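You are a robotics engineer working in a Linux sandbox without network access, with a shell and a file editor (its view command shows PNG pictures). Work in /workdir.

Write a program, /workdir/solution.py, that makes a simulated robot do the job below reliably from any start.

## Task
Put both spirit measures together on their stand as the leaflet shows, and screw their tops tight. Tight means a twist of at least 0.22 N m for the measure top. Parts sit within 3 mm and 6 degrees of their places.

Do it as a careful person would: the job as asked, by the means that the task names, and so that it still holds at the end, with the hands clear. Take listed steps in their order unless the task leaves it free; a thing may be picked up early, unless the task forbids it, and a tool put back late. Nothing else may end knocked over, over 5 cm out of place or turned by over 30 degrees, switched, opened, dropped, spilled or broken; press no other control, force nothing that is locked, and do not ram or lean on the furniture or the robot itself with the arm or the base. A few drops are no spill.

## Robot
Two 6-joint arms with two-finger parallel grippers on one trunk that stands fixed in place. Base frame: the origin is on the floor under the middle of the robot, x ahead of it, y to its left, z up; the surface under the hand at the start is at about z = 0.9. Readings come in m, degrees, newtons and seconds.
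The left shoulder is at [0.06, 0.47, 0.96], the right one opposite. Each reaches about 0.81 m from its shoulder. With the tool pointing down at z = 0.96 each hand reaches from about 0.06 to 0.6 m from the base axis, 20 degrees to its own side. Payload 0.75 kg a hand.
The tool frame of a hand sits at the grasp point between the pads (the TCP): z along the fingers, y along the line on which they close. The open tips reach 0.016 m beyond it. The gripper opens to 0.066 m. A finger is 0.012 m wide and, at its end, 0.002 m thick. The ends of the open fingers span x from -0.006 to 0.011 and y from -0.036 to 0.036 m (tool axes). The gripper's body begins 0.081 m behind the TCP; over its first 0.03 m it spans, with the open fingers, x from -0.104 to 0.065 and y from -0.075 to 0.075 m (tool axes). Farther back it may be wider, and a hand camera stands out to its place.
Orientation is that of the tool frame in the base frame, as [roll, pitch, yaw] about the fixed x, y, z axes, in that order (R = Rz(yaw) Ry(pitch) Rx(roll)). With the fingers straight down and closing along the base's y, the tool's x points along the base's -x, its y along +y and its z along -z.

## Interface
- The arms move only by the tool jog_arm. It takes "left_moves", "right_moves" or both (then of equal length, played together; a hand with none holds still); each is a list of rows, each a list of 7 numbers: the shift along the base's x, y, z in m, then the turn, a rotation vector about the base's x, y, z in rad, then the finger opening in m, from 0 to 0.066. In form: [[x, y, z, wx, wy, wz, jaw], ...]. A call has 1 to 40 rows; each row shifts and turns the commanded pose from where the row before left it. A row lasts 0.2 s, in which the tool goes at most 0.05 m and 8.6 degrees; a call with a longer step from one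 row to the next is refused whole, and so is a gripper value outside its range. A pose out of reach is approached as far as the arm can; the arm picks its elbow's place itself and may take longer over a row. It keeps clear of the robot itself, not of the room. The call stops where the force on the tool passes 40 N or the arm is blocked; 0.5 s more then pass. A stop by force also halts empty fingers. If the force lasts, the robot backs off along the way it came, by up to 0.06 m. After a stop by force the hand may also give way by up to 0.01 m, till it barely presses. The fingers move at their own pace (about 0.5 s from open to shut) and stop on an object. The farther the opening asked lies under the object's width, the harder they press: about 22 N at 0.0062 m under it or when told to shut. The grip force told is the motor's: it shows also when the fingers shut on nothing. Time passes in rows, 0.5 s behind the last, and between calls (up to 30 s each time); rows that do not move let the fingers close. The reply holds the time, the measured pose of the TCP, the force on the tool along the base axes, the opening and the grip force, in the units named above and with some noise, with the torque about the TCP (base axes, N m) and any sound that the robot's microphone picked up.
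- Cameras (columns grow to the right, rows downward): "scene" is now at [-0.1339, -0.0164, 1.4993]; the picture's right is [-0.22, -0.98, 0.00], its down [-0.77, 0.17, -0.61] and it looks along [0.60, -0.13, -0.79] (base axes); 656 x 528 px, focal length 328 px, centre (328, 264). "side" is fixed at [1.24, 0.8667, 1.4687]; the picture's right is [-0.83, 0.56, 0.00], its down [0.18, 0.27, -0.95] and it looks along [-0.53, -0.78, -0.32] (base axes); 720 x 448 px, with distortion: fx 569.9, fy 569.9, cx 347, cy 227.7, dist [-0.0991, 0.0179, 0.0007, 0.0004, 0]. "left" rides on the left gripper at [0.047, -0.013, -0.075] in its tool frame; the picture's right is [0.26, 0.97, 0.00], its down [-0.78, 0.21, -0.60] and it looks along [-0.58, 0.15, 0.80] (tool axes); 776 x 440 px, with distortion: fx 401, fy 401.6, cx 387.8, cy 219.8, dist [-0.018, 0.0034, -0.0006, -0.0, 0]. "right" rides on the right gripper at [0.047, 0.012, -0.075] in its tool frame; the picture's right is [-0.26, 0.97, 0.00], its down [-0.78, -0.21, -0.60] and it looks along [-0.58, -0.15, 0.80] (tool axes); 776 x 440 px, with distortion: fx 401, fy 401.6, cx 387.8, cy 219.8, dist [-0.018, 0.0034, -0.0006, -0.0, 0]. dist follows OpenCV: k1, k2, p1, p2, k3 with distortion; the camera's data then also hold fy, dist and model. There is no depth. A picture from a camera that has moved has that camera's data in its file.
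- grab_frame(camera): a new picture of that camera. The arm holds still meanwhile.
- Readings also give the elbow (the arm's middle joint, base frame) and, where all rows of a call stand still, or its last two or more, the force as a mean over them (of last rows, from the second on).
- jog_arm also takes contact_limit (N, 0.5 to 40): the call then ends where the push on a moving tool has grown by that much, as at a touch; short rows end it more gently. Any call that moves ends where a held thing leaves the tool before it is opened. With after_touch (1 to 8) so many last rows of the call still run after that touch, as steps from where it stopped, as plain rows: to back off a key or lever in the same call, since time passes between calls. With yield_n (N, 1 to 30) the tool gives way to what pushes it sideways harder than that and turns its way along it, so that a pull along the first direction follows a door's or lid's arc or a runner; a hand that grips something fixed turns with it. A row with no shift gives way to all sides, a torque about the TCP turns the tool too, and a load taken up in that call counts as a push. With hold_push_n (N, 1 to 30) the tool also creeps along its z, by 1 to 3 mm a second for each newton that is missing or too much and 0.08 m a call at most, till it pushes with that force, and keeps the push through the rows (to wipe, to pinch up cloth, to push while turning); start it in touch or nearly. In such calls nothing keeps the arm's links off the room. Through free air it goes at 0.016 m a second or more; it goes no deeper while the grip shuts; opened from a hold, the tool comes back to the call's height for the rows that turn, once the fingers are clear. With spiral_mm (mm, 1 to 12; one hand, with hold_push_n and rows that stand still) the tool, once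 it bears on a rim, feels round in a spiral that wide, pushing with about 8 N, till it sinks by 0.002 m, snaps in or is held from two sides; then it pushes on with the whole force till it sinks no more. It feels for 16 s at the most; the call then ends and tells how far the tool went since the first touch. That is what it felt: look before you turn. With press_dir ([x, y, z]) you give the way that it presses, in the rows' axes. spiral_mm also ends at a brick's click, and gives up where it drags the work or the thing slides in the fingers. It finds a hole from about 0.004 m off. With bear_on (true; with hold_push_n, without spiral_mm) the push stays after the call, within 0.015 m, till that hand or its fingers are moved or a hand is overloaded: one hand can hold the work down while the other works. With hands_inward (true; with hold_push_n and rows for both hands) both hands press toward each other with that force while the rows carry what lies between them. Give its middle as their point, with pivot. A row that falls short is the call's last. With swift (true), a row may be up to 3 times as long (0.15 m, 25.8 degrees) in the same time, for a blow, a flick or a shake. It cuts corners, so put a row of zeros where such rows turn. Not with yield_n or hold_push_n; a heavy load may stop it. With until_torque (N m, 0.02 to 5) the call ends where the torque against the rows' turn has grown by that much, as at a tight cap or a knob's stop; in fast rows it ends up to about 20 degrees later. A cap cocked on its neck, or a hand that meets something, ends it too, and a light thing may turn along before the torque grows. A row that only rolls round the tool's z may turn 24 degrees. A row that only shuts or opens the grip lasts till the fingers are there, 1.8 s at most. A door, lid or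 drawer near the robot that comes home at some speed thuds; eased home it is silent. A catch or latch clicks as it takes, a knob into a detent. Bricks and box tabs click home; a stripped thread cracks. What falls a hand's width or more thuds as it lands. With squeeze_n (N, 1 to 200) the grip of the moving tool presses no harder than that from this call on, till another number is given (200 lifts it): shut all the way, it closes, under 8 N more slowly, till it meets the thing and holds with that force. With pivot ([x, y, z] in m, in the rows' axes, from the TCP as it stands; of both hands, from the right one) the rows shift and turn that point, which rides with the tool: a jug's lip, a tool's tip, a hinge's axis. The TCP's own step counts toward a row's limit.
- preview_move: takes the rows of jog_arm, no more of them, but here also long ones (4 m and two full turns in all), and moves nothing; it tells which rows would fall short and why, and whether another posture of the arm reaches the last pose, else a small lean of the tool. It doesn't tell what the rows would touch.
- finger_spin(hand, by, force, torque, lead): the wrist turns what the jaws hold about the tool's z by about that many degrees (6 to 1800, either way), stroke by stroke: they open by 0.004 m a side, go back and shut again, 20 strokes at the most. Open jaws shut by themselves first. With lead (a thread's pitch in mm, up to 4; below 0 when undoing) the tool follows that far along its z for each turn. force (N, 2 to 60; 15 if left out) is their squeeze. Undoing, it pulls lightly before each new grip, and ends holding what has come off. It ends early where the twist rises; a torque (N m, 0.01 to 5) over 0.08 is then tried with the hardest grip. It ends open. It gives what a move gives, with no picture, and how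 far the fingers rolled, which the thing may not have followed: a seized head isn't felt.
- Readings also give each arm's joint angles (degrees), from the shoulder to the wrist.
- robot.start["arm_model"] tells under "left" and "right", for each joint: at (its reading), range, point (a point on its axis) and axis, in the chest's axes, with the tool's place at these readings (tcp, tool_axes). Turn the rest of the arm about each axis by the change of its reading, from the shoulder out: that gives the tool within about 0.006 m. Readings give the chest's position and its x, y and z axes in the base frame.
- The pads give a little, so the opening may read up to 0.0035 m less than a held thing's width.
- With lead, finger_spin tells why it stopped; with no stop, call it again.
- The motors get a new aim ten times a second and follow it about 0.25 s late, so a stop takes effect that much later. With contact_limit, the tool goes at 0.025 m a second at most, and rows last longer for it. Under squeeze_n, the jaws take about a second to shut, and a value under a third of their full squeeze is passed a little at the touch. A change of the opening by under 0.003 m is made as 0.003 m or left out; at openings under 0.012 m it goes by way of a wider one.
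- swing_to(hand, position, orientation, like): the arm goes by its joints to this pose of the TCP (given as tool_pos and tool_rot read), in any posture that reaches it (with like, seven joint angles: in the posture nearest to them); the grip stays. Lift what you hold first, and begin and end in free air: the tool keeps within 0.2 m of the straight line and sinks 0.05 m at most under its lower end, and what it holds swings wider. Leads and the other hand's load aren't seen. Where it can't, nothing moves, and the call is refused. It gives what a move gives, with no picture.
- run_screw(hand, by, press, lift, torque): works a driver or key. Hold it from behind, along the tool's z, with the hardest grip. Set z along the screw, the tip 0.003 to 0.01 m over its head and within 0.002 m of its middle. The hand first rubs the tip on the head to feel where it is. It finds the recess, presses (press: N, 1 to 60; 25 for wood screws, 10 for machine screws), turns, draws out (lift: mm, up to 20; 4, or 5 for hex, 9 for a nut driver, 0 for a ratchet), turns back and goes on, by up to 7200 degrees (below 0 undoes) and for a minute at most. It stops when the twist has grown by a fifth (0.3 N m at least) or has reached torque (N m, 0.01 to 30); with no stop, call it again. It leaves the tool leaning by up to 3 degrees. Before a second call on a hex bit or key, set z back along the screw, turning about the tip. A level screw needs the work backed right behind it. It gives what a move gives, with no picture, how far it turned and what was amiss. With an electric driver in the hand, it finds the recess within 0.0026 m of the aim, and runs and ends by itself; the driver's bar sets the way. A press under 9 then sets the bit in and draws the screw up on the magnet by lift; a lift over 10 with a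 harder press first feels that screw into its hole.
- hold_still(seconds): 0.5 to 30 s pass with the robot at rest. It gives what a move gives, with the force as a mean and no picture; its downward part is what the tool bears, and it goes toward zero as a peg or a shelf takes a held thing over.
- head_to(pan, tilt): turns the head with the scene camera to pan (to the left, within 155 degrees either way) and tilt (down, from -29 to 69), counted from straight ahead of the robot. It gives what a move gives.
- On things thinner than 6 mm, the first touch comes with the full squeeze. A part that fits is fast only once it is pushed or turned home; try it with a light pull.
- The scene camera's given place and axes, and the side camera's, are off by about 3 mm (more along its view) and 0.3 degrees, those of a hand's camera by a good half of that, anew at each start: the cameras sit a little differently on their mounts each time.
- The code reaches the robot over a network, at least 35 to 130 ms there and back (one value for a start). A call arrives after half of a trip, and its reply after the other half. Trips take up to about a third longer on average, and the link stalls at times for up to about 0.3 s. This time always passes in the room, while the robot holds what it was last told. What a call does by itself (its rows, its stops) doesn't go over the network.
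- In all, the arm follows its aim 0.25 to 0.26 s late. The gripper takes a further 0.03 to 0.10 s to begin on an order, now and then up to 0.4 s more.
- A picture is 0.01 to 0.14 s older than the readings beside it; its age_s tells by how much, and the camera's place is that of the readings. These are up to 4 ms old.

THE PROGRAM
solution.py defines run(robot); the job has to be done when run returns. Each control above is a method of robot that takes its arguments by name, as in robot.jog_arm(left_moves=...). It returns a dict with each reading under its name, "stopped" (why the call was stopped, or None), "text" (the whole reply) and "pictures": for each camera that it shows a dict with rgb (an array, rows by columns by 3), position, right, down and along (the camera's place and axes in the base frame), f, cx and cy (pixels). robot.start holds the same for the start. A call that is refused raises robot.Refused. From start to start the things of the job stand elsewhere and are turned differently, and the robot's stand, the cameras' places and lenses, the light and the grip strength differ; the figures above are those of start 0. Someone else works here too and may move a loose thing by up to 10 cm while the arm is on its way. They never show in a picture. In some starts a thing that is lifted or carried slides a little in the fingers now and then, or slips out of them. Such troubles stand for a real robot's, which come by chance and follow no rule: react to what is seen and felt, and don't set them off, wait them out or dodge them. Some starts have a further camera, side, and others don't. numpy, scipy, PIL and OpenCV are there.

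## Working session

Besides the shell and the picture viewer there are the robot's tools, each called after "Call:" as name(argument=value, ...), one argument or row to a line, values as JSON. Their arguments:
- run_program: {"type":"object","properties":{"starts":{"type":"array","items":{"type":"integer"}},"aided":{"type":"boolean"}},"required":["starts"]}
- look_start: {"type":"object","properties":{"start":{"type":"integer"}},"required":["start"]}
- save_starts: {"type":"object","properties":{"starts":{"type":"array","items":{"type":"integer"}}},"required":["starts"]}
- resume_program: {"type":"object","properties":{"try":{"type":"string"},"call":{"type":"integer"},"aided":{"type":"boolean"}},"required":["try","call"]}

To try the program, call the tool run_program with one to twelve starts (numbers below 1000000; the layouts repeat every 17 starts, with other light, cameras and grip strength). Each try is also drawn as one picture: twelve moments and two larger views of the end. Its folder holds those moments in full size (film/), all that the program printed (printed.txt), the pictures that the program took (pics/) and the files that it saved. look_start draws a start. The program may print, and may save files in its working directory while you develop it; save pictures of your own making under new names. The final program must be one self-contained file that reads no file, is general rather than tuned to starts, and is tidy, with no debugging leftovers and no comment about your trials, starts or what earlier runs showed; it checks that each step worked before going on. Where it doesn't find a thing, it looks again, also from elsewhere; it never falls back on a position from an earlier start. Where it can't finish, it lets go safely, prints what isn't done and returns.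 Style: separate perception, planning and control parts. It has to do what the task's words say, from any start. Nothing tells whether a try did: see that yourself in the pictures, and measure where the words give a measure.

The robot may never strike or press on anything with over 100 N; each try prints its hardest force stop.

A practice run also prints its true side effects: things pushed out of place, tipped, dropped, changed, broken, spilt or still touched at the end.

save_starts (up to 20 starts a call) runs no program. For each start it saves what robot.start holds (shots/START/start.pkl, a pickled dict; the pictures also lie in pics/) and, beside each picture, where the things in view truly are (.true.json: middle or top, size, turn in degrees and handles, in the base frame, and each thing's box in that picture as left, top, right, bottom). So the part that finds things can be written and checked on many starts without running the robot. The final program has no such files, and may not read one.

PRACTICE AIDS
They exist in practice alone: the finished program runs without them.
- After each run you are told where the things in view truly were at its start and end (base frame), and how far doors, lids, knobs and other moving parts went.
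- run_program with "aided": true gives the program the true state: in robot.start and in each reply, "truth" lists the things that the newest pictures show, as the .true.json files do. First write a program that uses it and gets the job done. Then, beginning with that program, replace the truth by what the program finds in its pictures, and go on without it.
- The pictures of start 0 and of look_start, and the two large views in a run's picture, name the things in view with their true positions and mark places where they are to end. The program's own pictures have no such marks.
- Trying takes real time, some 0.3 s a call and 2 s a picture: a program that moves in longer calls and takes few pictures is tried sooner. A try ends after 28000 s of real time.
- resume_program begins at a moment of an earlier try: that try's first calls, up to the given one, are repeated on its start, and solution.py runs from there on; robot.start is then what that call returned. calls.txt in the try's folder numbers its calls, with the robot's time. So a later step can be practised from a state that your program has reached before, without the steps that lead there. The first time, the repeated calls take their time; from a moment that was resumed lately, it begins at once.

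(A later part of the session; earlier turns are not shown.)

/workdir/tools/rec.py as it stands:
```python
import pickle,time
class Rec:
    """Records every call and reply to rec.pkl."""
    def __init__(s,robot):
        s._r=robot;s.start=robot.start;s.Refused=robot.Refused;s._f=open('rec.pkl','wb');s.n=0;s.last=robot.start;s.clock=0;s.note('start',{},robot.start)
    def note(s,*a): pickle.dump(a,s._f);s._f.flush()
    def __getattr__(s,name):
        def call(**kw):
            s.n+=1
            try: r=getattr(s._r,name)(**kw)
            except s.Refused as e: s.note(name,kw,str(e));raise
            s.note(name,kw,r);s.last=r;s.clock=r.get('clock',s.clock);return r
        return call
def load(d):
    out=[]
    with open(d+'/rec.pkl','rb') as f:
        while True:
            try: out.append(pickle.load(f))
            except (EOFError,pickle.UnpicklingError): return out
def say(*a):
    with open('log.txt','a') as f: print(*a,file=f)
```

```bash
cd /workdir; cat src/f_arm.py src/c_vision.py
```

```text
# ======================================================================================
# Control
# ======================================================================================

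class Setback(Exception):
    """Something did not go as planned; it is worth another try."""


class Stuck(Exception):
    """The job cannot be finished."""


class Arm:
    """Moves one arm through true poses, making up for the sag and the friction of its joints."""

    PLAY = np.array([3.0, 15.0, 6.0, 2.0, 3.0, 2.0]) * 1e-3    # command needed to start a joint

    def __init__(self, robot, rig, hand):
        self.robot, self.rig, self.hand = robot, rig, hand
        self.reply = robot.start
        self.command = told_pose(self.reply, hand)
        self.slack = np.zeros(6)
        self.opening = FULL_OPENING
        self.load = ()          # the kind of the part in the fingers, and its frame in the tool's axes
        self.parked = False

    @property
    def joints(self):
        return inverse_kinematics(SHOULDER[self.hand], told_pose(self.reply, self.hand))

    @property
    def tool(self):
        return self.rig.true_tool(self.hand, self.joints)

    @property
    def part(self):
        """The frame of the part that it holds."""
        return self.tool @ self.load[1]

    @property
    def gap(self):
        return self.reply[self.hand + "_finger_gap"]

    @property
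    def lead(self):
        """By how much the command is ahead of the hand."""
        return difference(told_pose(self.reply, self.hand), self.command)

    def accept(self, reply, restart=False):
        """Takes in a reply; after a stop the robot commands the pose that it has reached."""
        self.reply, self.parked = reply, False
        if restart or reply["stopped"]:
            self.command, self.slack = told_pose(reply, self.hand), np.zeros(6)

    def jog(self, rows, **options):
        moves = [[*map(float, row), float(self.opening)] for row in rows]
        self.accept(self.robot.jog_arm(**{self.hand + "_moves": moves}, **options), "hold_push_n" in options)

    def follow(self, poses, rest=1, **options):
        """Goes through closely spaced poses."""
        shoulder, previous, rows = SHOULDER[self.hand], self.joints, []
        sag = inverse_kinematics(shoulder, self.command) - previous - self.slack
        for joints in self.rig.joints_for(self.hand, np.array(poses)):
            self.slack = np.clip(self.slack + 12 * wrap(joints - previous), -self.PLAY, self.PLAY)
            command = forward_kinematics(shoulder, joints + sag + self.slack)
            step = difference(self.command, command)
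            count = int(max(length(step[:3]) / 0.048, length(step[3:]) / (8.4 * DEG))) + 1
            rows += [step / count] * count
            self.command, previous = command, joints
        rows += [np.zeros(6)] * rest
        for first in range(0, len(rows), 40):
            self.jog(rows[first:first + 40], **options)
            if self.reply["stopped"]:
                raise Setback(self.reply["stopped"])

    def move(self, target, pace=0.02, rest=1, **options):
        """Goes along a straight line, by pace in each row."""
        self.follow(between(self.tool, target, pace)[1:], rest, **options)

    def settle(self, target, point, margin, tries=5):
        """Swings the wrist alone, which sticks least, until a point of the tool is over its place in the target."""
        for _ in range(tries):
            tool = self.tool
            wrist, nose = apply(tool, [(0, 0, -WRIST_TO_TCP), point])
            miss = (apply(target, point) - nose)[:2]
            if length(miss) < margin:
                break
            if length(miss) > 4 * MM:
                self.move(target, rest=2)
                continue
            swing = Rotation.from_rotvec(np.array([-miss[1], miss[0], 0]) / (nose - wrist)[2]).as_matrix()
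            self.follow([pose(wrist + swing @ (tool[:3, 3] - wrist), swing @ tool[:3, :3])])

    def ease(self, lead):
        """Takes the command back to a lead that it had before, so that the hand stops pushing."""
        self.jog([(lead - self.lead) / 3] * 3)

    def set_fingers(self, opening, **options):
        self.opening = min(opening, FULL_OPENING)
        self.jog([np.zeros(6)] * 2, **options)

    def press(self, force, **options):
        """Creeps straight down until it pushes with a force."""
        self.jog([np.zeros(6)] * 2, hold_push_n=force, press_dir=[0, 0, -1], **options)

    def spin(self, angle, torque, pitch):
        """Turns what is between the fingers and lets go; tells how far, and whether the torque was reached."""
        reply = self.robot.finger_spin(hand=self.hand, by=float(angle / DEG), torque=torque, lead=pitch)
        self.accept(reply, True)
        self.opening = FULL_OPENING
        return abs(reply["fingers rolled"]) * DEG, "rose to the torque" in (reply["stopped"] or "")

    def look(self):
        view = View(self.robot.grab_frame(camera=self.hand)["pictures"][self.hand], self.hand, self.gap)
        view.blockers.append((blinkers(self.gap), inverse(self.rig.camera_on_hand(self.hand))))
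        return view


# ======================================================================================
# Perception
# ======================================================================================

DIRECTIONS = 8


def log_colours(rgb):
    red, green, blue = np.moveaxis(np.log(rgb + np.float32(4)), -1, 0)
    return np.stack([(red + green + blue) / 3, red - green, (red + green) / 2 - blue], -1)


class Picture:
    """Pixels, and the maps that are made from them; only the newest maps are kept."""

    def __init__(self, rgb):
        self.rgb = rgb
        self.size = np.array(rgb.shape[1::-1])

    @lru_cache(maxsize=1)
    def tones(self):
        return cv2.GaussianBlur(np.sqrt(self.rgb.astype(np.float32) + 4) * 16, (0, 0), 0.7)

    @lru_cache(maxsize=2)
    def responses(self, slack):
        """Per edge direction, how well the picture has such an edge within slack pixels."""
        smooth = cv2.GaussianBlur(self.tones(), (0, 0), 0.3 + 0.3 * slack)
        across, down = cv2.Sobel(smooth, -1, 1, 0) / 8, cv2.Sobel(smooth, -1, 0, 1) / 8
        slopes = [cv2.transform(cv2.pow(across * float(np.cos(a)) + down * float(np.sin(a)), 2),
                                np.full((1, 3), 1 / 3)) for a in np.arange(DIRECTIONS) * np.pi / DIRECTIONS]
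        maps = np.empty((DIRECTIONS, *slopes[0].shape), np.float32)
        for k, slope in enumerate(slopes):
            match = np.clip(2 * slope / (slope + slopes[k - DIRECTIONS // 2] + 3.0) - 1, 0, 1)
            maps[k] = cv2.dilate(match, np.ones((2 * slack - 1,) * 2, np.uint8)) * 0.6 + match * 0.4
        return maps

    @lru_cache(maxsize=1)
    def tints(self):
        """Each pixel's log brightness, redness and yellowness against the table near it."""
        colours = log_colours(cv2.GaussianBlur(self.rgb.astype(np.float32), (0, 0), 1.3))
        small = cv2.resize(colours, None, fx=1 / 8, fy=1 / 8, interpolation=cv2.INTER_AREA)
        table = np.median(small[small[..., 0] > np.percentile(small[..., 0], 65)], 0)
        plain = (small[..., 0] > table[0] - 0.5) & (length(small[..., 1:] - table[1:]) < 0.05)
        weight = plain[..., None] * np.ones(3, np.float32)
        near = cv2.GaussianBlur((small - table) * weight, (0, 0), 6)
        near /= cv2.GaussianBlur(weight, (0, 0), 6) + 0.02
        return colours - table - cv2.resize(near, tuple(map(int, self.size)))


class View:
    """One picture. Frames and points that are handed to it are in the camera's axes."""

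    def __init__(self, picture, hand=None, opening=None):
        self.picture, self.hand, self.opening = Picture(picture["rgb"]), hand, opening
        axes = np.array([picture["right"], picture["down"], picture["along"]], float).T
        self.told = pose(picture["position"], Rotation.from_matrix(axes).as_matrix())
        self.focal = np.array([picture["f"], picture.get("fy", picture["f"])])
        self.centre = np.array([picture["cx"], picture["cy"]]) - 0.5
        self.distortion = np.array(picture.get("dist", np.zeros(5)), float)
        self.size = self.picture.size
        self.blockers = []      # (shape, its frame): what may stand in front of other things

    def behind(self, shape, frame):
        other = copy.copy(self)
        other.blockers = self.blockers + [(shape, frame)]
        return other

    def unblocked(self):
        other = copy.copy(self)
        other.blockers = []
        return other

    def project(self, points):
        depth = np.maximum(points[..., 2], 0.005)
        x, y = np.clip(points[..., 0] / depth, -2, 2), np.clip(points[..., 1] / depth, -2, 2)
        square, (k1, k2, p1, p2, _) = x * x + y * y, self.distortion
        gain = 1 + square * (k1 + square * k2)
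        bent = np.stack([x * gain + 2 * p1 * x * y + p2 * (square + 2 * x * x),
                         y * gain + 2 * p2 * x * y + p1 * (square + 2 * y * y)], -1)
        return bent * self.focal + self.centre

    def shows(self, points, margin=3):
        pixels = self.project(points)
        free = ((pixels > margin) & (pixels < self.size - 1 - margin)).all(1)
        for shape, frame in self.blockers:
            back = inverse(frame)
            free &= ~hidden(shape, apply(back, points), back[:3, 3])
        return free

    def outline(self, shape, frame, spacing=3.0):
        """The visible edge points of a shape, their normals in the picture, and the share in view."""
        eye = inverse(frame)[:3, 3]
        step = spacing * max(frame[2, 3], 0.05) / self.focal[0]
        points, tangents = map(np.vstack, zip(*(solid.edges(eye, step) for solid in shape)))
        front = ~hidden(shape, points, eye)
        free = front & self.shows(apply(frame, points))
        points, tangents = points[free], tangents[free]
        along = self.project(apply(frame, points + 1e-4 * tangents)) - self.project(apply(frame, points))
        normals = along[:, ::-1] * (-1, 1) / (length(along)[:, None] + 1e-12)
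        return points, normals, free.sum() / max(front.sum(), 1)

    def tones_at(self, pixels):
        return cv2.remap(self.picture.tones(), pixels.astype(np.float32), None, cv2.INTER_LINEAR,
                         borderMode=cv2.BORDER_REPLICATE)

    def tints_at(self, points):
        return self.picture.tints()[self.at(points)]

    def nearest_edges(self, pixels, normals, reach):
        """How far along each normal the likeliest edge lies, and how clear it is (0 to 1)."""
        offsets = np.arange(-reach - 1, reach + 1.01, 0.5)
        line = pixels[:, None] + offsets[:, None] * normals[:, None]
        sideways = (normals[:, ::-1] * (1, -1))[:, None]
        profile = sum(self.tones_at(line + k * sideways) for k in (-1, 0, 1)) / 3
        slope = np.sqrt(((profile[:, 2:] - profile[:, :-2]) ** 2).mean(-1))
        before, here, after, offsets = slope[:, :-2], slope[:, 1:-1], slope[:, 2:], offsets[2:-2]
        peak = (here >= before) & (here >= after) & (here > 1.8)
        merit = peak * np.sqrt(np.minimum(here, 20)) * np.exp(-0.5 * (offsets / (0.6 * reach)) ** 2)
        best = np.arange(len(pixels)), merit.argmax(1)
        bend = np.minimum(before[best] - 2 * here[best] + after[best], -1e-6)
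        found = merit[best] > 0
        return (found * (offsets[best[1]] + 0.25 * (before[best] - after[best]) / bend),
                found * np.minimum(here[best] / 8, 1))

    def at(self, points):
        """Row and column of the pixels that show the points."""
        column, row = np.moveaxis(np.clip(self.project(points) + 0.5, 0, self.size - 1).astype(int), -1, 0)
        return row, column

    def scores(self, shape, frame, steps, slack=2, count=90):
        """How well the outline of a shape meets edges, for each of many small nudges of it."""
        points, normals, share = self.outline(shape, frame)
        if share < 0.2 or len(points) < 8:
            return np.zeros(len(steps))
        some = np.linspace(0, len(points) - 1, min(count, len(points))).astype(int)
        bins = np.round(np.arctan2(normals[some, 1], normals[some, 0]) * DIRECTIONS / np.pi).astype(int)
        arms = points[some] @ frame[:3, :3].T
        spins = np.stack([np.cross(axis, arms) for axis in np.eye(3)]).reshape(3, -1)
        seen = frame[:3, 3] + arms + steps[:, None, :3] + (steps[:, 3:] @ spins).reshape(len(steps), -1, 3)
        return self.picture.responses(slack)[(bins % DIRECTIONS, *self.at(seen))].mean(1)


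@dataclass
class Fit:
    frame: np.ndarray           # of the thing, in the camera's axes
    evidence: np.ndarray        # six equations [A | b] that a nudge of this frame should meet
    support: float              # share of the visible outline that lies on edges
    share: float                # share of the outline that is in view


def fit_shape(view, shape, frame, doubt, reaches=(6, 4, 3, 2, 2), expected=None):
    """Draws the outline of a shape onto the edges of a picture.

    doubt is the covariance of the frame around the expected one (by default, the first guess).
    The outline may also swell or shrink a little, since no model has quite the true size.
    """
    expected = frame if expected is None else expected
    for reach in reaches:
        points, normals, share = view.outline(shape, frame)
        if len(points) < 10:
            return Fit(frame, np.zeros((6, 7)), 0.0, share)
        seen = apply(frame, points)
        miss, clarity = view.nearest_edges(view.project(seen), normals, reach)
        slope = np.c_[normals, -(normals * seen[:, :2]).sum(1) / seen[:, 2]] * view.focal[0] / seen[:, 2:]
        spokes = seen - seen.mean(0)
        swell = (slope * spokes).sum(1) * 0.2 * MM / length(spokes).mean()
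        slope = np.c_[swell, slope, np.cross(seen - frame[:3, 3], slope)]
        prior, pull = block_diag(1, np.linalg.inv(doubt)), np.r_[0, difference(frame, expected)]
        step, worth = np.zeros(7), min(1.0, 40 / len(points)) / 0.35 ** 2
        for _ in range(4):
            weight = worth * clarity / (1 + ((miss - slope @ step) / (0.3 * reach)) ** 2)
            step = np.linalg.solve(slope.T @ (slope * weight[:, None]) + prior,
                                   slope.T @ (weight * miss) + prior @ pull)
        frame = nudged(frame, step[1:])
    equations = np.c_[slope, miss - slope[:, 1:] @ step[1:]] * np.sqrt(weight)[:, None]
    evidence = np.linalg.qr(np.vstack([np.eye(1, 8), equations]), mode="r")[1:7, 1:]
    on_edge = np.minimum(clarity * 2.5, 1) * np.exp(-0.5 * ((miss - slope @ step) / 0.9) ** 2)
    return Fit(frame, evidence, float(on_edge.mean()), share)


def locate(view, shape, frame, doubt, trials=3000, starts=3):
    """Finds a shape that is expected at a frame, trying many poses within the doubt first."""
    chance, root = np.random.default_rng(0), np.linalg.cholesky(doubt)
    blur = np.sqrt(doubt[0, 0] + doubt[1, 1]) * view.focal[0] / frame[2, 3]
    slack = int(np.clip(blur / 6, 2, 4))
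    draws = chance.normal(size=(trials, 6)) * 1.3
    scores = np.concatenate([view.scores(shape, frame, some @ root.T, slack)
                             for some in np.array_split(draws, 1 + trials // 2000)])
    fits = []
    for draw in draws[np.argsort(-scores)[:starts]]:
        near = draw + chance.normal(size=(400, 6)) * np.geomspace(0.03, 0.4, 400)[:, None]
        best = near[view.scores(shape, frame, near @ root.T, slack).argmax()]
        fits.append(fit_shape(view, shape, nudged(frame, root @ best), doubt, (2 * slack, 4, 3, 2, 2), frame))
    return max(fits, key=lambda fit: fit.support * np.sqrt(fit.share))


def doubt_of(frame, shift, tilt, spin=None):
    """A covariance for a nudge of a frame, from spreads along and about its own axes."""
    spreads = np.r_[np.broadcast_to(shift, 3), np.broadcast_to(tilt, 2), tilt if spin is None else spin]
    both = np.kron(np.eye(2), frame[:3, :3])
    return both @ np.diag(spreads ** 2) @ both.T


def tint_of(view, kind, frame):
    """The middling tint of the part of a thing that is in view, or None."""
    points = apply(frame, kind.skin[~hidden(kind.shape, kind.skin, inverse(frame)[:3, 3])])
    points = points[view.shows(points)]
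    return np.median(view.tints_at(points), 0) if len(points) > 3 else None


def colour_match(view, thing, frame):
    """From 0 to 1: how well a thing on the table has its colour, against the table round it."""
    kind, angle = thing.kind, np.linspace(0, 2 * np.pi, 24, endpoint=False)
    around = np.vstack([np.c_[np.cos(angle) * r, np.sin(angle) * r, 0 * angle]
                        for r in kind.radius + np.array([0.012, 0.025, 0.04])])
    around = apply(frame @ inverse(thing.rest), around)
    own, around = tint_of(view, kind, frame), view.tints_at(around[view.shows(around)])
    if own is None or len(around) < 4:
        return 0.0
    table = np.median(around[around[:, 0] >= np.median(around[:, 0])], 0)
    off = length((own - table - kind.colour) / kind.spread)
    return float(np.exp(-0.5 * max(off - 1.5, 0) ** 2))


def merit_of(view, thing, fit):
    """About 1 where such a thing truly is, by its outline and its colour."""
    return fit.support / thing.kind.contrast * colour_match(view, thing, fit.frame)


def likely_places(view, into, kind, rest, low, high):
    """Places on the table where the picture has the colour of a kind, grouped into small cells."""
    step, probes = 2.5 * MM if kind is not STAND else 5 * MM, apply(rest, kind.probes)
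    places = np.stack(np.meshgrid(np.arange(low[0], high[0], step), np.arange(low[1], high[1], step),
                                  [TABLE]), -1).reshape(-1, 3)
    seen = apply(into, places + probes.mean(0))
    pixels, farthest = view.project(seen), 0.55 if view.hand else 1.3
    places = places[((pixels > 0) & (pixels < view.size)).all(1) & (length(seen) < farthest)]
    alike = length((view.tints_at(apply(into, places[:, None] + probes)) - kind.colour) / kind.spread) < 2.6
    places = places[alike.mean(1) > 0.3]
    places = places[view.shows(apply(into, places + probes.mean(0)))]
    cells, members = np.unique(np.floor(places[:, :2] / 0.05), axis=0, return_inverse=True)
    return [places[members.ravel() == k] * (1, 1, 0) for k in range(len(cells))]


def search_table(view, camera, kind, rest, low, high, keep=5):
    """Looks for things of a kind within a rectangle of the table: (merit, thing), the best first."""
    into, guesses = inverse(camera), []
    oriented = Thing(kind, np.zeros(3), rest).oriented
    for places in likely_places(view, into, kind, rest, low, high):
        middle = places.mean(0)
        steps = np.c_[(places - middle) @ into[:3, :3].T, 0 * places]
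        for yaw in np.arange(0, np.pi if kind.period else 2 * np.pi, 10 * DEG) if oriented else [0.0]:
            scores = view.scores(kind.shape, into @ on_table(middle + (0, 0, yaw)) @ rest, steps)
            guesses.append((scores.max(), Thing(kind, places[scores.argmax()] + (0, 0, yaw), rest)))
    finds = []
    for score, thing in sorted(guesses, key=lambda guess: -guess[0]):
        if score < 0.2 or len(finds) >= keep:
            break
        frame = into @ thing.frame
        if all(thing.distance(other.place) > 0.015 for _, other in finds) and colour_match(view, thing, frame) > 0.05:
            doubt = doubt_of(into, (0.01, 0.01, 0.003), 0.7 * DEG, 10 * DEG if oriented else 0.01 * DEG)
            fit = fit_shape(view, kind.shape, frame, doubt, (4, 3, 2, 2))
            thing.place = place_of(camera @ fit.frame @ inverse(rest))
            finds.append((merit_of(view, thing, fit), thing))
    return sorted(finds, key=lambda find: -find[0])
```

```bash
cd /workdir; for s in 132 133 134 135 136 137 138 139 140 141 142 143; do echo "--- $s: $(grep -c '!!' runs/030_start$s/log.txt) setbacks, $(wc -l < runs/030_start$s/calls.txt) calls, $(tail -1 runs/030_start$s/calls.txt | cut -c1-40)"; grep '!!' runs/030_start$s/log.txt | cut -c1-150 | head -14; done
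```

```text
--- 132: 6 setbacks, 711 calls, 711 1528.0 s jog_arm
  63   159 !! Setback advance the part is not on its seat
 167   354 !! stop stopped in row 8 (right hand): the held thing left the tool; the commanded pose is now the measured 
 181   382 !! stop stopped in row 8 (right hand): the held thing left the tool; the commanded pose is now the measured 
 185   388 !! Setback drag the stand has not come along
 193   410 !! stop stopped in row 11 (right hand): the held thing left the tool; the commanded pose is now the measured
 284   600 !! Setback pick_up the part is not where it was
--- 133: 0 setbacks, 536 calls, 536 1221.4 s jog_arm
--- 134: 17 setbacks, 1073 calls, 1073 2383.5 s jog_arm
 268   530 !! Setback pick_up the part is not where it was
 292   571 !! Setback put_on the part could not be put on as it was held
 325   627 !! review: moved near [529.1 304.8]
 325   627 !! Setback pick_up something has been moved near the hand
 448   846 !! Setback pick_up the fingers have missed the part
 744  1644 !! Setback advance the part is not on its seat
 748  1652 !! Setback pick_up the part is not where it was
 760  1679 !! Setback advance the part is not on its seat
 764  1685 !! Setback pick_up the part is not where it was
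 774  1708 !! Setback advance the part is not on its seat
 778  1717 !! Setback pick_up the part is not where it was
 901  1984 !! Setback search a cork collar is not to be found
1041  2314 !! Setback search a cork collar is not to be found
1054  2345 !! Setback advance the part is not on its seat
--- 135: 12 setbacks, 1616 calls, 1616 3726.4 s jog_arm
 485  1062 !! Setback put_on the top does not come tight
 629  1470 !! Setback search a measure top is not to be found
 771  1831 !! Setback search a measure top is not to be found
 879  2066 !! Setback search a measure top is not to be found
 979  2284 !! Setback search a measure top is not to be found
1065  2466 !! Setback search a measure top is not to be found
1189  2742 !! Setback search a measure top is not to be found
1331  3104 !! Setback search a measure top is not to be found
1433  3328 !! Setback search a measure top is not to be found
1531  3550 !! Setback search a measure top is not to be found
1613  3721 !! Setback search a measure top is not to be found
1615  3723 !! Stuck mount the measure top does not go onto the 25 ml rod
--- 136: 4 setbacks, 522 calls, 522 1207.4 s jog_arm
  71   175 !! review: moved near [ 360. -380.]
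  71   175 !! Setback set_down something has been moved near the hand
 242   478 !! Setback pick_up the part is not where it was
 374   734 !! Setback pick_up the part is not where it was
--- 137: 5 setbacks, 683 calls, 683 1520.4 s jog_arm
 187   385 !! Setback pick_up the part is not where it was
 324   648 !! stop stopped in row 7 (right hand): the force on the tool passed its limit at 47 N (the readings are from
 324   648 !! Setback put_on stopped in row 7 (right hand): the force on the tool passed its limit at 47 N (the readings are from after the stop); the
 349   692 !! Setback pick_up the fingers have missed the part
 387   756 !! Setback pick_up the fingers have missed the part
--- 138: 1 setbacks, 556 calls, 556 1157.7 s jog_arm
 297   570 !! Setback pick_up the part is not where it was
--- 139: 33 setbacks, 601 calls, 601 1256.1 s jog_arm
 178   392 !! Setback search a plunger is not to be found
 314   714 !! Setback search a short chamber is not to be found
 514  1082 !! stop stopped in row 4 (right hand): the force on the tool passed its limit at 40 N (the readings are from
 514  1082 !! Setback pick_up stopped in row 4 (right hand): the force on the tool passed its limit at 40 N (the readings are from after the stop); th
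 523  1098 !! stop stopped in row 3 (right hand): the force on the tool passed its limit at 41 N (the readings are from
 523  1098 !! Setback pick_up stopped in row 3 (right hand): the force on the tool passed its limit at 41 N (the readings are from after the stop); th
 525  1101 !! stop stopped in row 9 (right hand): the arm was blocked (hand on something outside); the commanded pose i
 527  1103 !! review: moved near [519.3 -18.2]
 527  1103 !! Setback pick_up something has been moved near the hand
 536  1119 !! stop stopped in row 3 (right hand): the force on the tool passed its limit at 42 N (the readings are from
 536  1119 !! Setback pick_up stopped in row 3 (right hand): the force on the tool passed its limit at 42 N (the readings are from after the stop); th
 538  1123 !! stop stopped in row 12 (right hand): the arm was blocked (hand on something outside); the commanded pose 
 544  1132 !! stop stopped in row 3 (right hand): the force on the tool passed its limit at 43 N (the readings are from
 544  1132 !! Setback pick_up stopped in row 3 (right hand): the force on the tool passed its limit at 43 N (the readings are from after the stop); th
--- 140: 2 setbacks, 610 calls, 610 1283.5 s jog_arm
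 188   388 !! review: moved near [306.2 279.7]
 188   388 !! Setback pick_up something has been moved near the hand
--- 141: 2 setbacks, 620 calls, 620 1354.6 s jog_arm
 164   356 !! Setback pick_up the part is not where it was
 253   511 !! Setback pick_up the part is not where it was
--- 142: 10 setbacks, 672 calls, 672 1605.5 s jog_arm
 120   267 !! Setback pick_up the part is not where it was
 155   348 !! Setback pick_up the fingers have missed the part
 159   356 !! review: moved near [ 404.8 -281. ]
 159   356 !! Setback pick_up something has been moved near the hand
 173   381 !! Setback pick_up the fingers have missed the part
 177   389 !! review: moved near [ 431.8 -277.9]
 177   389 !! Setback pick_up something has been moved near the hand
 218   469 !! Setback put_on the part could not be put on as it was held
 427   849 !! review: moved near [ 268.7 -119.8]
 427   849 !! Setback pick_up something has been moved near the hand
--- 143: 14 setbacks, 1782 calls, 1782 4214.2 s jog_arm
 130   307 !! Setback search a valve body is not to be found
 424   887 !! stop stopped in row 2 (right hand): the held thing left the tool; the commanded pose is now the measured 
 606  1337 !! Setback put_on the top does not come tight
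 745  1724 !! Setback search a measure top is not to be found
 901  2135 !! Setback search a measure top is not to be found
 999  2355 !! Setback search a measure top is not to be found
1101  2589 !! Setback search a measure top is not to be found
1201  2807 !! Setback search a measure top is not to be found
1335  3141 !! Setback search a measure top is not to be found
1485  3546 !! Setback search a measure top is not to be found
1587  3780 !! Setback search a measure top is not to be found
1685  4001 !! Setback search a measure top is not to be found
1779  4209 !! Setback search a measure top is not to be found
1781  4211 !! Stuck mount the measure top does not go onto the 25 ml rod
```

```bash
cd /workdir; cat tools/harness.py
```

```text
"""Dev only: logging, overlays and checkpoints round the real program."""
import pickle,os,time,functools,traceback
import numpy as np,cv2,lib
from lib import *
from rec import Rec,say
np.set_printoptions(precision=1,suppress=True,linewidth=200)
def consts():
    C={('K',k.name):k for k in PARTS+[STAND]}|{('R',r.name):r for r in RODS}
    for k in PARTS:
        for i,r in enumerate(rests_of(k)): C['rest',k.name,i]=r
    return C
def save(obj,robot,name):
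    ids={id(v):k for k,v in consts().items()};ids[id(robot)]=('robot',)
    class P(pickle.Pickler):
        def persistent_id(s,o): return ids.get(id(o))
    with open(name+'.ck','wb') as f: P(f).dump(obj)
def restore(path,robot):
    C=consts()
    class U(pickle.Unpickler):
        def persistent_load(s,k): return robot if k==('robot',) else C[k]
    return U(open(path,'rb')).load()
def overlay(view,items,name=None,crop=None,zoom=1):
    im=cv2.resize(np.ascontiguousarray(view.picture.rgb[...,::-1]),None,fx=zoom,fy=zoom,interpolation=cv2.INTER_CUBIC)
    for shape,frame,col in items:
        p,n,s=view.outline(shape,frame,4.0)
        for u in view.project(apply(frame,p)): cv2.circle(im,tuple(int(v) for v in (u+.5)*zoom),0 if zoom<2 else 1,col,-1)
    if crop: im=im[crop[1]*zoom:crop[3]*zoom,crop[0]*zoom:crop[2]*zoom]
    if name: cv2.imwrite(name,im,[cv2.IMWRITE_JPEG_QUALITY,92])
    return im
G={};U=np.r_[[MM]*3,[DEG]*3]
def hook(cls,name,before=None,after=None):
    f=getattr(cls,name)
    @functools.wraps(f)
    def g(*a,**k):
        c=before(*a,**k) if before else None
        try: r=f(*a,**k)
        except (Setback,Stuck) as e:
            if not hasattr(e,'told'): e.told=1;log('!!',type(e).__name__,name,str(e)[:160])
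            raise
        if after: after(r,c,*a,**k)
        return r
    setattr(cls,name,g)
def log(*a): r=G['robot'];say(f"{r.n:4d} {r.clock:5.0f}",*a)
def shot(v,items,tag): overlay(v,items,f"o{G['robot'].n:04d}_{tag}.jpg")
def truth(kind,p,rad=.05):
    return [(t['centre'],t['yaw'],t['tilt']) for t in G['robot'].last.get('truth',[]) if t['name']==kind.name and length(np.array(t['centre'][:2])-p[:2])<rad]
def instrument():
    GREEN=(0,255,0);loc=lib.locate
    def locate(*a,**k): f=loc(*a,**k);G.setdefault('fits',[]).append(f);G['fits']=G['fits'][-4:];return f
    lib.locate=locate
    def ck(j,tag):
        if not j.loaded_arm(): save(j,G['robot'],f"c{G['robot'].n:04d}")
        log('==',tag)
    hook(Job,'mount',lambda j,k,r:k in j.bench.stacks[r] or ck(j,f'{k.name} {r.name}'))
    hook(Job,'bring_stand',lambda j:j.planner.within_reach(j.main,j.bench.stand.place,.003) or ck(j,'bring'))
    hook(Job,'survey',after=lambda r,c,j:log('survey',len(j.bench.loose),j.bench.stand.place*(1000,1000,1/DEG),f'cpu {time.process_time():.0f}'))
    hook(Bench,'discover',lambda b,*a:len(b.loose),lambda r,c,b,v,*a:log('  discover',len(v),[t.kind.name for t in b.loose[c:]] if len(b.loose)-c<4 else len(b.loose)-c,'doubt',[(t.kind.name,t.place[:2]*1000) for t in r[:3]]))
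    hook(Job,'search',lambda j,k,*a:log('?? search',k.name),lambda r,c,j,k,*a:log('   found after',len(r),[(t.place*(1000,1000,1/DEG),t.rest[2,2:].round(3).tolist()) for t in j.bench.of_kind(k)]))
    hook(Job,'pick_up',lambda j,p:log('pick',p.thing.kind.name,p.hand,p.thing.place[:2]*1000,stance_of(p.hand,p.frame@p.grasp)[3:]/DEG),lambda r,c,j,p:None)
    hook(Job,'set_down',after=lambda r,c,j,*a,**k:log('  down',j.bench.loose[-1].place[:2]*1000))
    hook(Job,'drag',lambda j,r,h,w,s:log('drag',h,r.name,s*1000) or j.bench.stand.place.copy(),lambda r,c,j,*a:log('  dragged',(j.bench.stand.place-c)*(1000,1000,1/DEG)))
    hook(Bench,'review',after=lambda r,c,b,v,p:r and (log('!! review: moved near',p[:2]*1000),shot(v,[(t.kind.shape,b.seen_from(v,t.frame),GREEN) for t in b.loose],'review')))
    hook(Arm,'accept',lambda a,r,*x:r['stopped'] and not x[0] and log('!! stop',r['stopped'][:100]) if x else 0)
    hook(Job,'put_on',lambda j,a,r:save(j,G['robot'],f"c{G['robot'].n:04d}p") if a.load[0] in (TOP,RING,CORK) else None)
    for n in ('advance','finish','look_at_load','shift_stand'): hook(Job,n)
    hook(Job,'draw_back',lambda j:log('  draw back'))
    def off(j,a):
        p=apply(inverse(j.bench.stand.frame),a.part[:3,3]);p[0]-=np.sign(p[0])*.052;return p/MM
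    hook(Job,'pass_rim',lambda j,a,rim:off(j,a),lambda r,c,j,a,rim:log('  rim',f'{rim/MM:.0f}',c-(0,0,rim/MM),'->',off(j,a)-(0,0,rim/MM)))
    hook(Job,'let_go',lambda j,a,r:log('  let go',off(j,a) if length(off(j,a)[:2])<20 else f'z {j.height_of(a)/MM:.1f}',f'gap {a.gap/MM:.1f}') if a.load else 0)
    def told(r,c,a,*x,**k):
        t=[l for l in a.reply['text'].split('\n') if not l.startswith(('left_','right_','chest','head','clock','right joints','left joints','stopped'))]
        log('  ~',f"{a.reply['clock']-c[0]:.0f}s dz {(a.tool[2,3]-c[1])/MM:.1f}",str(a.reply['stopped'])[:110],t)
    for n in ('press','spin'): hook(Arm,n,lambda a,*x,**k:(a.reply['clock'],a.tool[2,3]),told)
    def conf(r,c,b,v,t):
        L=lookalikes(t.kind);F=G['fits'][-1-len(L):];f=F[0];m=f.support/t.kind.contrast;log('  see',f'{m:.2f}',*[f'({o.support/k.contrast:.2f})' for o,k in zip(F[1:],L)],((b.rig.camera(v)@f.frame)[:3,3]-c[:3,3])/MM,'' if r else truth(t.kind,t.place,.15));shot(v,[(t.kind.shape,f.frame,GREEN)],'see')
    hook(Bench,'confirm',lambda b,v,t:t.frame,conf)
    def held(r,c,b,v,k,h):
        if r is None: log('  held NONE');shot(v,[],'held');return
        log('  held',*[f'{f.support:.2f}' for f in G['fits'][-2:]],difference(np.eye(4),inverse(h)@r)/U,f'gap {v.opening/MM:.1f}');shot(v,[(k.gripped,inverse(b.rig.camera_on_hand(v.hand))@r,GREEN)],'held')
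    hook(Bench,'sight_held',after=held)
    def st(r,c,b,v,s,sp): log('  stand',f'{s/MM:.0f}mm sup {r.support:.2f} share {r.share:.2f} off {b.rods_moved(v,r)/MM:.1f}',f'yaw {wrap(heading(b.rig.camera(v)@r.frame)-b.stand.place[2])/DEG:.1f}');shot(v,[(b.assembly(),r.frame,(0,0,255))],'stand')
    hook(Bench,'fit_stand',after=st)
    def mo(r,c,b,v,k,rod,*a,**kw):
        log('  seat',f'{r[0]:.2f}',difference(np.eye(4),r[1])/U,truth(k,apply(b.stand.frame,rod.at(0)),.03));shot(b.behind_stand(v),[(k.shape,b.seen_from(v,b.stand.frame@pose(rod.at(rod.seats[k])))@r[1],GREEN)],'seat')
    hook(Bench,'sight_mounted',after=mo)
def main(robot,checkpoint=None,body=None):
    robot=G['robot']=Rec(robot);instrument()
    if checkpoint:
        job=restore('/workdir/runs/'+checkpoint+'.ck',robot);robot.n=int(os.path.basename(checkpoint)[1:5])
        Job.__init__=lambda j,r:j.__dict__.update(job.__dict__);Job.survey=lambda j:None
    if body: Job.work=body
    try: lib.run(robot)
    except Exception: say(traceback.format_exc());print('CRASH')
    log('end',f'cpu {time.process_time():.0f}')
```

```bash
cd /workdir; awk '$1>=400 && $1<=500' runs/030_start135/log.txt | cut -c1-230; echo; awk '$1>=520 && $1<=620' runs/030_start143/log.txt | cut -c1-230
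```

```text
 402   800   stand 2mm sup 0.64 share 0.94 off 0.3 yaw -0.3
 402   800   seat 1.11 [0.7 0.6 0.7 0.9 2.4 0. ] [([0.368, -0.104, 0.993], -122.0, 0)]
 402   800 == tall chamber 50 ml
 402   800 pick tall chamber right [ 349.2 -308.9] [ 0. 10.]
 404   804   see 0.97 (0.49) [ 0.6 -0.1  1.3] 
 406   806   see 1.13 (0.60) [ 0.2 -0.1  1.1] 
 414   817   held 0.54 0.54 [-0.2 -0.   0.4 -0.3 -0.7 -0. ] gap 40.0
 416   820   held 0.56 0.56 [ 0.   0.1  0.2 -0.  -0.2 -0. ] gap 40.0
 416   820   stand 2mm sup 0.57 share 0.07 off 0.7 yaw 0.3
 419   828   rim 79 [ 0.5 -0.3  6.6] -> [ 0.4  0.1 -6.6]
 419   828   let go [ 0.4  0.1 72.4] gap 40.0
 423   833   stand 2mm sup 0.54 share 0.96 off 0.7 yaw -0.2
 423   833   stand 10mm sup 0.54 share 0.96 off 0.7 yaw -0.2
 423   833   seat 1.16 [0.7 0.2 0.9 1.  0.7 0. ] [([0.365, -0.208, 1.006], 83.0, 0)]
 423   833 == measure top 25 ml
 423   833 pick measure top right [ 301.3 -363.6] [0. 0.]
 425   837   see 0.87 (0.41) [-0.6  0.6  0.5] 
 427   839   see 0.82 (0.32) [-0.6  0.   1.2] 
 433   847   held 0.48 0.47 [ 0.1  0.5 -0.1 -0.  -1.3 -0. ] gap 42.2
 435   854   held 0.44 0.44 [ 0.  -0.   0.2 -0.  -0.1  0. ] gap 42.2
 435   854   stand 2mm sup 0.54 share 0.26 off 2.2 yaw -0.8
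 443   864   rim 126 [ 0.6 -1.  -0.6] -> [-1.   0.4 -5.5]
 448   883   ~ 11s dz 0.3 None ['fingers rolled: 277.0', 'strokes: 2']
 452   906   ~ 12s dz 6.1 None ['fingers rolled: 276.0', 'strokes: 2']
 455   925   ~ 10s dz 0.3 None ['fingers rolled: 276.0', 'strokes: 2']
 458   945   ~ 10s dz 3.2 None ['fingers rolled: 276.0', 'strokes: 2']
 461  1011   ~ 57s dz -6.0 the grip shut on nothing ['fingers rolled: 82.0', 'strokes: 3']
 467  1026   ~ 5s dz 0.6 the jaws are shut, and hold nothing ['fingers rolled: 0.0', 'strokes: 0']
 473  1037   ~ 5s dz -3.2 the jaws are shut, and hold nothing ['fingers rolled: 0.0', 'strokes: 0']
 479  1047   ~ 5s dz -0.4 the jaws are shut, and hold nothing ['fingers rolled: 0.0', 'strokes: 0']
 482  1055   ~ 5s dz 0.1 the jaws are shut, and hold nothing ['fingers rolled: 0.0', 'strokes: 0']
 485  1062   ~ 5s dz 0.8 the jaws are shut, and hold nothing ['fingers rolled: 0.0', 'strokes: 0']
 485  1062 !! Setback put_on the top does not come tight
 485  1062   draw back
 489  1073   stand 2mm sup 0.09 share 1.00 off 3.7 yaw 0.8
 489  1073   stand 10mm sup 0.31 share 0.89 off 47.9 yaw 4.2
 491  1078   stand 2mm sup 0.12 share 0.96 off 3.7 yaw 1.0
 491  1078   stand 10mm sup 0.22 share 0.93 off 21.3 yaw -2.4
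 493  1082   stand 2mm sup 0.18 share 0.89 off 4.0 yaw -0.5
 493  1082   stand 10mm sup 0.29 share 0.88 off 14.5 yaw 1.3
 495  1088   stand 2mm sup 0.10 share 1.00 off 3.5 yaw 0.9
 495  1088   stand 10mm sup 0.24 share 0.98 off 27.3 yaw 1.1
 497  1094   stand 2mm sup 0.25 share 0.88 off 8.1 yaw -0.5
 497  1094   stand 10mm sup 0.30 share 0.89 off 12.5 yaw 1.2
 500  1106   stand 2mm sup 0.20 share 0.99 off 3.6 yaw -0.4
 500  1106   stand 10mm sup 0.33 share 0.83 off 48.9 yaw -5.8

 521  1074   see 0.88 (0.63) [ 0.1 -1.6  0.2] 
 523  1077   see 1.18 (0.08) [-0.5  0.5  0.8] 
 529  1086   held 0.37 0.37 [ 0.1  0.   0.3 -0.2 -0.8 -0. ] gap 40.0
 531  1091   held 0.49 0.38 [-0.1 -0.1 -0.1  0.2  1.   0. ] gap 40.0
 531  1091   stand 2mm sup 0.72 share 0.06 off 2.8 yaw 0.8
 536  1103   rim 79 [ 0.4 -0.5  3.8] -> [-1.3  0.6 -5.4]
 537  1104   let go [-1.9  1.1 73.5] gap 40.0
 541  1110   stand 2mm sup 0.56 share 0.96 off 0.4 yaw -0.1
 541  1110   stand 10mm sup 0.56 share 0.96 off 0.4 yaw -0.1
 541  1110   seat 1.14 [-0.7 -0.   2.3  0.6  1.4 -0. ] [([0.327, -0.187, 1.006], 85.0, 0)]
 541  1110 == measure top 25 ml
 541  1110 pick measure top right [ 346.9 -309.3] [0. 0.]
 543  1114   see 0.87 (0.33) [-0.9  0.1  0.7] 
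 545  1116   see 0.82 (0.28) [-0.2 -0.3  1.2] 
 550  1124   held 0.48 0.48 [-0.1  0.3  0.  -0.5 -0.6 -0. ] gap 43.6
 552  1130   held 0.44 0.45 [ 0.  -0.   0.2 -0.2 -0.5 -0. ] gap 43.6
 552  1130   stand 2mm sup 0.83 share 0.08 off 2.9 yaw 0.1
 556  1139   ~ 3s dz -9.0 stopped in row 2 (right hand): it sank and bears again, or is held from two sides; the commanded pose is now t ['the right tool went since the first touch: [-0.0028, -0.0004, -0.009]']
 556  1139   rim 126 [-0.2  0.4  5.2] -> [ 1.7 -0.2 -9. ]
 560  1157   ~ 10s dz 0.2 None ['fingers rolled: 279.0', 'strokes: 2']
 565  1179   ~ 11s dz 1.5 None ['fingers rolled: 278.0', 'strokes: 2']
 569  1200   ~ 10s dz 1.5 None ['fingers rolled: 279.0', 'strokes: 2']
 574  1232   ~ 21s dz 6.2 the grip shut on nothing ['fingers rolled: 226.0', 'strokes: 2']
 577  1280   ~ 40s dz -6.2 it turns too hard, or the strokes slip, at about 0.28 N m ['fingers rolled: 147.0', 'strokes: 3']
 583  1296   ~ 4s dz -0.6 the jaws are shut, and hold nothing ['fingers rolled: 0.0', 'strokes: 0']
 589  1306   ~ 4s dz -13.5 the jaws are shut, and hold nothing ['fingers rolled: 0.0', 'strokes: 0']
 594  1316   ~ 4s dz 1.0 the jaws are shut, and hold nothing ['fingers rolled: 0.0', 'strokes: 0']
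 600  1326   ~ 4s dz -10.4 the jaws are shut, and hold nothing ['fingers rolled: 0.0', 'strokes: 0']
 606  1337   ~ 4s dz 1.4 the jaws are shut, and hold nothing ['fingers rolled: 0.0', 'strokes: 0']
 606  1337 !! Setback put_on the top does not come tight
 606  1337   draw back
 610  1348   stand 2mm sup 0.16 share 0.99 off 2.4 yaw -0.0
 610  1348   stand 10mm sup 0.21 share 0.93 off 22.6 yaw 0.1
 612  1353   stand 2mm sup 0.22 share 0.92 off 1.2 yaw -1.1
 612  1353   stand 10mm sup 0.32 share 0.99 off 44.1 yaw -1.1
 614  1357   stand 2mm sup 0.22 share 0.86 off 4.6 yaw 0.4
 614  1357   stand 10mm sup 0.39 share 0.98 off 58.0 yaw 12.3
 616  1362   stand 2mm sup 0.16 share 1.00 off 5.6 yaw 0.0
 616  1362   stand 10mm sup 0.22 share 0.99 off 15.2 yaw -0.0
 618  1369   stand 2mm sup 0.25 share 0.86 off 3.3 yaw -1.3
 618  1369   stand 10mm sup 0.32 share 0.98 off 48.9 yaw 1.6
```

```bash
cd /workdir; for s in 132 133 134 136 137 138 140 141 142; do echo "--- $s"; awk '/== measure top 25/,/== cork collar 25/' runs/030_start$s/log.txt | grep -E '~|stand 2mm|stand 10|rim|==' | sed -e "s/stopped in row 2 (right hand)://; s/stopped in row 2 (left hand)://; s/'fingers rolled: //; s/the twist at the wrist rose to the torque asked for/TIGHT/; s/it sank and bears.*t \[/SANK [/" | grep -v 'None \[2' | cut -c1-110; done
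```

```text
--- 132
 542  1066 == measure top 25 ml
 554  1086   stand 2mm sup 0.60 share 0.32 off 0.5 yaw -0.1
 559  1094   rim 126 [ 0.1 -0.4  4.3] -> [-0.6 -0.9 -9.1]
 573  1166   ~ 20s dz 5.1 the grip shut on nothing [203.0', 'strokes: 2']
 579  1233   ~ 41s dz -10.3 TIGHT [84.0', 'strokes: 3']
 582  1237   stand 2mm sup 0.66 share 0.97 off 6.6 yaw -0.5
 586  1257   ~ 13s dz 0.2 TIGHT [0.0', 'strokes: 2']
 589  1262   stand 2mm sup 0.65 share 0.96 off 0.5 yaw -0.0
 589  1262 == measure top 50 ml
 632  1327   stand 2mm sup 0.78 share 0.14 off 1.0 yaw 0.1
 636  1334   rim 152 [-0.2  0.   4.4] -> [-0.3 -0.9 -7.7]
 658  1428   ~ 3s dz 1.2 the grip shut on nothing [0.0', 'strokes: 0']
 662  1443   ~ 12s dz -0.8 TIGHT [0.0', 'strokes: 2']
 665  1450   stand 2mm sup 0.67 share 0.96 off 0.5 yaw -0.1
 665  1450 == cork collar 25 ml
--- 133
 407   803 == measure top 25 ml
 418   825   stand 2mm sup 0.65 share 0.14 off 0.3 yaw 0.0
 424   833   rim 126 [-0.1 -0.6  1.2] -> [-0.5 -0.2 -8.4]
 445   968   ~ 43s dz 48.7 the force on the tool changed by as much as was asked; the commanded pose is now th
 448   988   ~ 14s dz -3.3 TIGHT [12.0', 'strokes: 2']
 451   995   stand 2mm sup 0.64 share 0.94 off 6.9 yaw 2.2
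 451   995 == measure top 50 ml
 466  1017   stand 2mm sup 0.80 share 0.12 off 2.0 yaw 0.1
 470  1023   rim 152 [-0.6 -0.3  3.5] -> [ 0.1 -1.  -8.4]
 489  1137   ~ 15s dz -0.4 TIGHT [8.0', 'strokes: 2']
 492  1144   stand 2mm sup 0.64 share 0.97 off 1.7 yaw -0.8
 492  1144 == cork collar 25 ml
--- 134
 597  1110 == measure top 25 ml
 609  1129   stand 2mm sup 0.75 share 0.15 off 0.8 yaw 0.1
 613  1136   rim 126 [-0.4  0.1  4.8] -> [ 0.  -0.5 -9. ]
 635  1246   ~ 18s dz 0.2 the force on the tool changed by as much as was asked; the commanded pose is now the
 638  1264   ~ 15s dz 0.3 TIGHT [29.0', 'strokes: 2']
 641  1270   stand 2mm sup 0.66 share 0.98 off 2.1 yaw -0.4
 645  1299   ~ 22s dz 1.3 TIGHT [7.0', 'strokes: 2']
 648  1302   stand 2mm sup 0.64 share 0.97 off 0.5 yaw -0.0
 648  1302 == measure top 50 ml
 675  1350   stand 2mm sup 0.68 share 0.24 off 0.8 yaw -0.3
 678  1355   rim 152 [-0.3 -0.3 -1.1] -> [ 0.4  0.3 -9. ]
 689  1423   ~ 37s dz 23.4 the force on the tool changed by as much as was asked; the commanded pose is now th
 701  1517   ~ 43s dz -18.9 TIGHT [85.0', 'strokes: 3']
 704  1522   stand 2mm sup 0.68 share 0.97 off 2.1 yaw 0.8
 708  1556   ~ 28s dz 37.1 the force on the tool changed by as much as was asked; the commanded pose is now th
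 712  1581   ~ 16s dz -7.1 TIGHT [5.0', 'strokes: 2']
 715  1588   stand 2mm sup 0.66 share 0.95 off 2.2 yaw 0.8
 715  1588 == cork collar 25 ml
--- 136
 397   777 == measure top 25 ml
 408   801   stand 2mm sup 0.86 share 0.08 off 2.3 yaw -0.1
 413   809   rim 126 [ 0.6 -0.   1. ] -> [-0.8  0.4 -4.8]
 430   904   ~ 22s dz 6.3 the grip shut on nothing [229.0', 'strokes: 2']
 433   952   ~ 40s dz 4.5 the force on the tool changed by as much as was asked; the commanded pose is now the
 436   972   ~ 14s dz 1.6 TIGHT [7.0', 'strokes: 2']
 439   979   stand 2mm sup 0.62 share 0.91 off 6.6 yaw -0.4
 439   979 == measure top 50 ml
 451  1006   stand 2mm sup 0.65 share 0.35 off 1.4 yaw 0.2
 455  1013   rim 152 [ 0.1 -0.4  4.4] -> [-0.3  0.2 -8.2]
 470  1102   ~ 20s dz -0.2 TIGHT [233.0', 'strokes: 3']
 473  1107   stand 2mm sup 0.53 share 0.95 off 5.3 yaw -1.2
 473  1107   stand 10mm sup 0.60 share 0.94 off 5.2 yaw -2.6
 477  1132   ~ 18s dz -2.6 TIGHT [0.0', 'strokes: 2']
 480  1136   stand 2mm sup 0.62 share 0.98 off 0.3 yaw 0.2
 480  1136 == cork collar 25 ml
--- 137
 557  1061 == measure top 25 ml
 569  1082   stand 2mm sup 0.54 share 0.31 off 1.0 yaw -0.6
 572  1088   rim 126 [-0.6  0.2  8.3] -> [ 0.2 -0.4 -9.3]
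 577  1106   ~ 10s dz 2.2 None ['stops so far: 1, the hardest at 47 N', 278.0', 'strokes: 2']
 582  1172   ~ 55s dz 26.0 the force on the tool changed by as much as was asked; the commanded pose is now th
 586  1218   ~ 35s dz 41.6 the force on the tool changed by as much as was asked; the commanded pose is now th
 590  1237   ~ 10s dz 3.6 None ['stops so far: 1, the hardest at 47 N', 278.0', 'strokes: 2']
 594  1282   ~ 35s dz 9.9 the force on the tool changed by as much as was asked; the commanded pose is now the
 598  1312   ~ 21s dz -0.8 TIGHT ['stops so far: 1, the hardest at 47 N', 20.0', 'strokes: 2']
 601  1318   stand 2mm sup 0.47 share 0.97 off 8.3 yaw 1.1
 601  1318   stand 10mm sup 0.68 share 0.97 off 10.6 yaw 3.8
 601  1318 == measure top 50 ml
 613  1339   stand 2mm sup 0.72 share 0.14 off 2.2 yaw 0.2
 618  1346   rim 152 [ 0.1 -0.6  4.3] -> [-0.1  0.4 -6.1]
 622  1363   ~ 10s dz -1.1 None ['stops so far: 1, the hardest at 47 N', 278.0', 'strokes: 2']
 627  1384   ~ 10s dz 0.1 None ['stops so far: 1, the hardest at 47 N', 278.0', 'strokes: 2']
 632  1405   ~ 10s dz -0.8 None ['stops so far: 1, the hardest at 47 N', 278.0', 'strokes: 2']
 635  1424   ~ 10s dz -0.8 None ['stops so far: 1, the hardest at 47 N', 278.0', 'strokes: 2']
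 638  1447   ~ 14s dz 1.1 TIGHT ['stops so far: 1, the hardest at 47 N', 7.0', 'strokes: 2']
 641  1454   stand 2mm sup 0.69 share 0.96 off 0.4 yaw 0.0
 641  1454 == cork collar 25 ml
--- 138
 423   793 == measure top 25 ml
 436   815   stand 2mm sup 0.56 share 0.30 off 0.5 yaw -0.3
 440   821   rim 126 [-0.4 -0.1  0.3] -> [-0.4 -0.4 -8.4]
 463   931   ~ 16s dz -5.2 TIGHT [13.0', 'strokes: 2']
 466   937   stand 2mm sup 0.68 share 0.96 off 1.2 yaw 0.7
 466   937 == measure top 50 ml
 477   961   stand 2mm sup 0.63 share 0.11 off 1.7 yaw -0.7
 482   968   rim 152 [0.2 0.2 1.1] -> [-0.4 -0.8 -6.3]
 505  1075   ~ 13s dz -0.2 TIGHT [0.0', 'strokes: 2']
 508  1082   stand 2mm sup 0.68 share 0.95 off 1.4 yaw 0.4
 508  1082 == cork collar 25 ml
--- 140
 462   853 == measure top 25 ml
 476   880   stand 2mm sup 0.60 share 0.30 off 1.2 yaw -0.7
 479   885   rim 126 [ 0.2 -0.1  4.2] -> [-0.  -0.3 -8.2]
 499  1001   ~ 22s dz -0.1 TIGHT [7.0', 'strokes: 2']
 502  1007   stand 2mm sup 0.59 share 0.96 off 0.8 yaw -0.4
 502  1007   stand 10mm sup 0.59 share 0.96 off 0.9 yaw -0.5
 502  1007 == measure top 50 ml
 532  1054   stand 2mm sup 0.67 share 0.27 off 0.7 yaw -0.6
 535  1059   rim 152 [-0.1  0.1  1.4] -> [-0.7 -0.5 -7.5]
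 546  1120   ~ 31s dz 10.7 the force on the tool changed by as much as was asked; the commanded pose is now th
 562  1204   ~ 16s dz -3.7 TIGHT [11.0', 'strokes: 2']
 565  1210   stand 2mm sup 0.59 share 0.95 off 2.5 yaw -0.2
 565  1210   stand 10mm sup 0.59 share 0.95 off 2.6 yaw -0.2
 565  1210 == cork collar 25 ml
--- 141
 442   871 == measure top 25 ml
 471   922   stand 2mm sup 0.68 share 0.17 off 0.8 yaw -0.1
 474   927   rim 126 [ 0.2  0.1 -0.9] -> [ 0.1 -0.1 -7.9]
 496  1038   ~ 18s dz -5.0 the grip shut on nothing [28.0', 'strokes: 1']
 499  1057   ~ 16s dz -1.3 TIGHT [33.0', 'strokes: 2']
 502  1064   stand 2mm sup 0.60 share 0.95 off 7.7 yaw 1.5
 502  1064   stand 10mm sup 0.61 share 0.95 off 7.8 yaw 1.5
 506  1084   ~ 13s dz 0.5 TIGHT [0.0', 'strokes: 2']
 509  1088   stand 2mm sup 0.60 share 0.94 off 0.4 yaw 0.0
 509  1088 == measure top 50 ml
 536  1131   stand 2mm sup 0.77 share 0.13 off 1.2 yaw 0.1
 544  1141   rim 152 [ 1.8 -1.4  2.7] -> [ 0.5 -0.  -7.1]
 565  1247   ~ 14s dz -1.0 TIGHT [25.0', 'strokes: 2']
 568  1253   stand 2mm sup 0.61 share 0.97 off 0.2 yaw 0.0
 572  1273   ~ 14s dz -0.4 TIGHT [7.0', 'strokes: 2']
 575  1277   stand 2mm sup 0.62 share 0.97 off 0.2 yaw -0.0
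 575  1277 == cork collar 25 ml
--- 142
 532  1042 == measure top 25 ml
 543  1063   stand 2mm sup 0.55 share 0.27 off 1.2 yaw -0.4
 547  1070   rim 126 [ 0.3 -0.6  5.3] -> [ 0.7  1.  -8.4]
 560  1140   ~ 22s dz 4.5 the grip shut on nothing [225.0', 'strokes: 2']
 570  1264   ~ 32s dz 0.2 the grip shut on nothing [187.0', 'strokes: 3']
 573  1315   ~ 42s dz -12.7 TIGHT [43.0', 'strokes: 2']
 576  1320   stand 2mm sup 0.59 share 0.93 off 4.3 yaw 0.5
 576  1320   stand 10mm sup 0.60 share 0.93 off 4.4 yaw 0.5
 580  1366   ~ 40s dz -30.2 TIGHT [0.0', 'strokes: 2']
 583  1371   stand 2mm sup 0.65 share 0.95 off 0.3 yaw -0.1
 583  1371 == measure top 50 ml
 594  1391   stand 2mm sup 0.76 share 0.12 off 0.5 yaw 0.1
 597  1396   rim 152 [-0.   0.5  3.6] -> [ 0.6  0.4 -8.3]
 620  1504   ~ 14s dz 0.2 TIGHT [25.0', 'strokes: 2']
 623  1511   stand 2mm sup 0.61 share 0.95 off 0.4 yaw -0.2
 628  1532   ~ 15s dz -0.2 TIGHT [15.0', 'strokes: 2']
 631  1536   stand 2mm sup 0.64 share 0.96 off 0.3 yaw -0.1
 631  1536 == cork collar 25 ml
```

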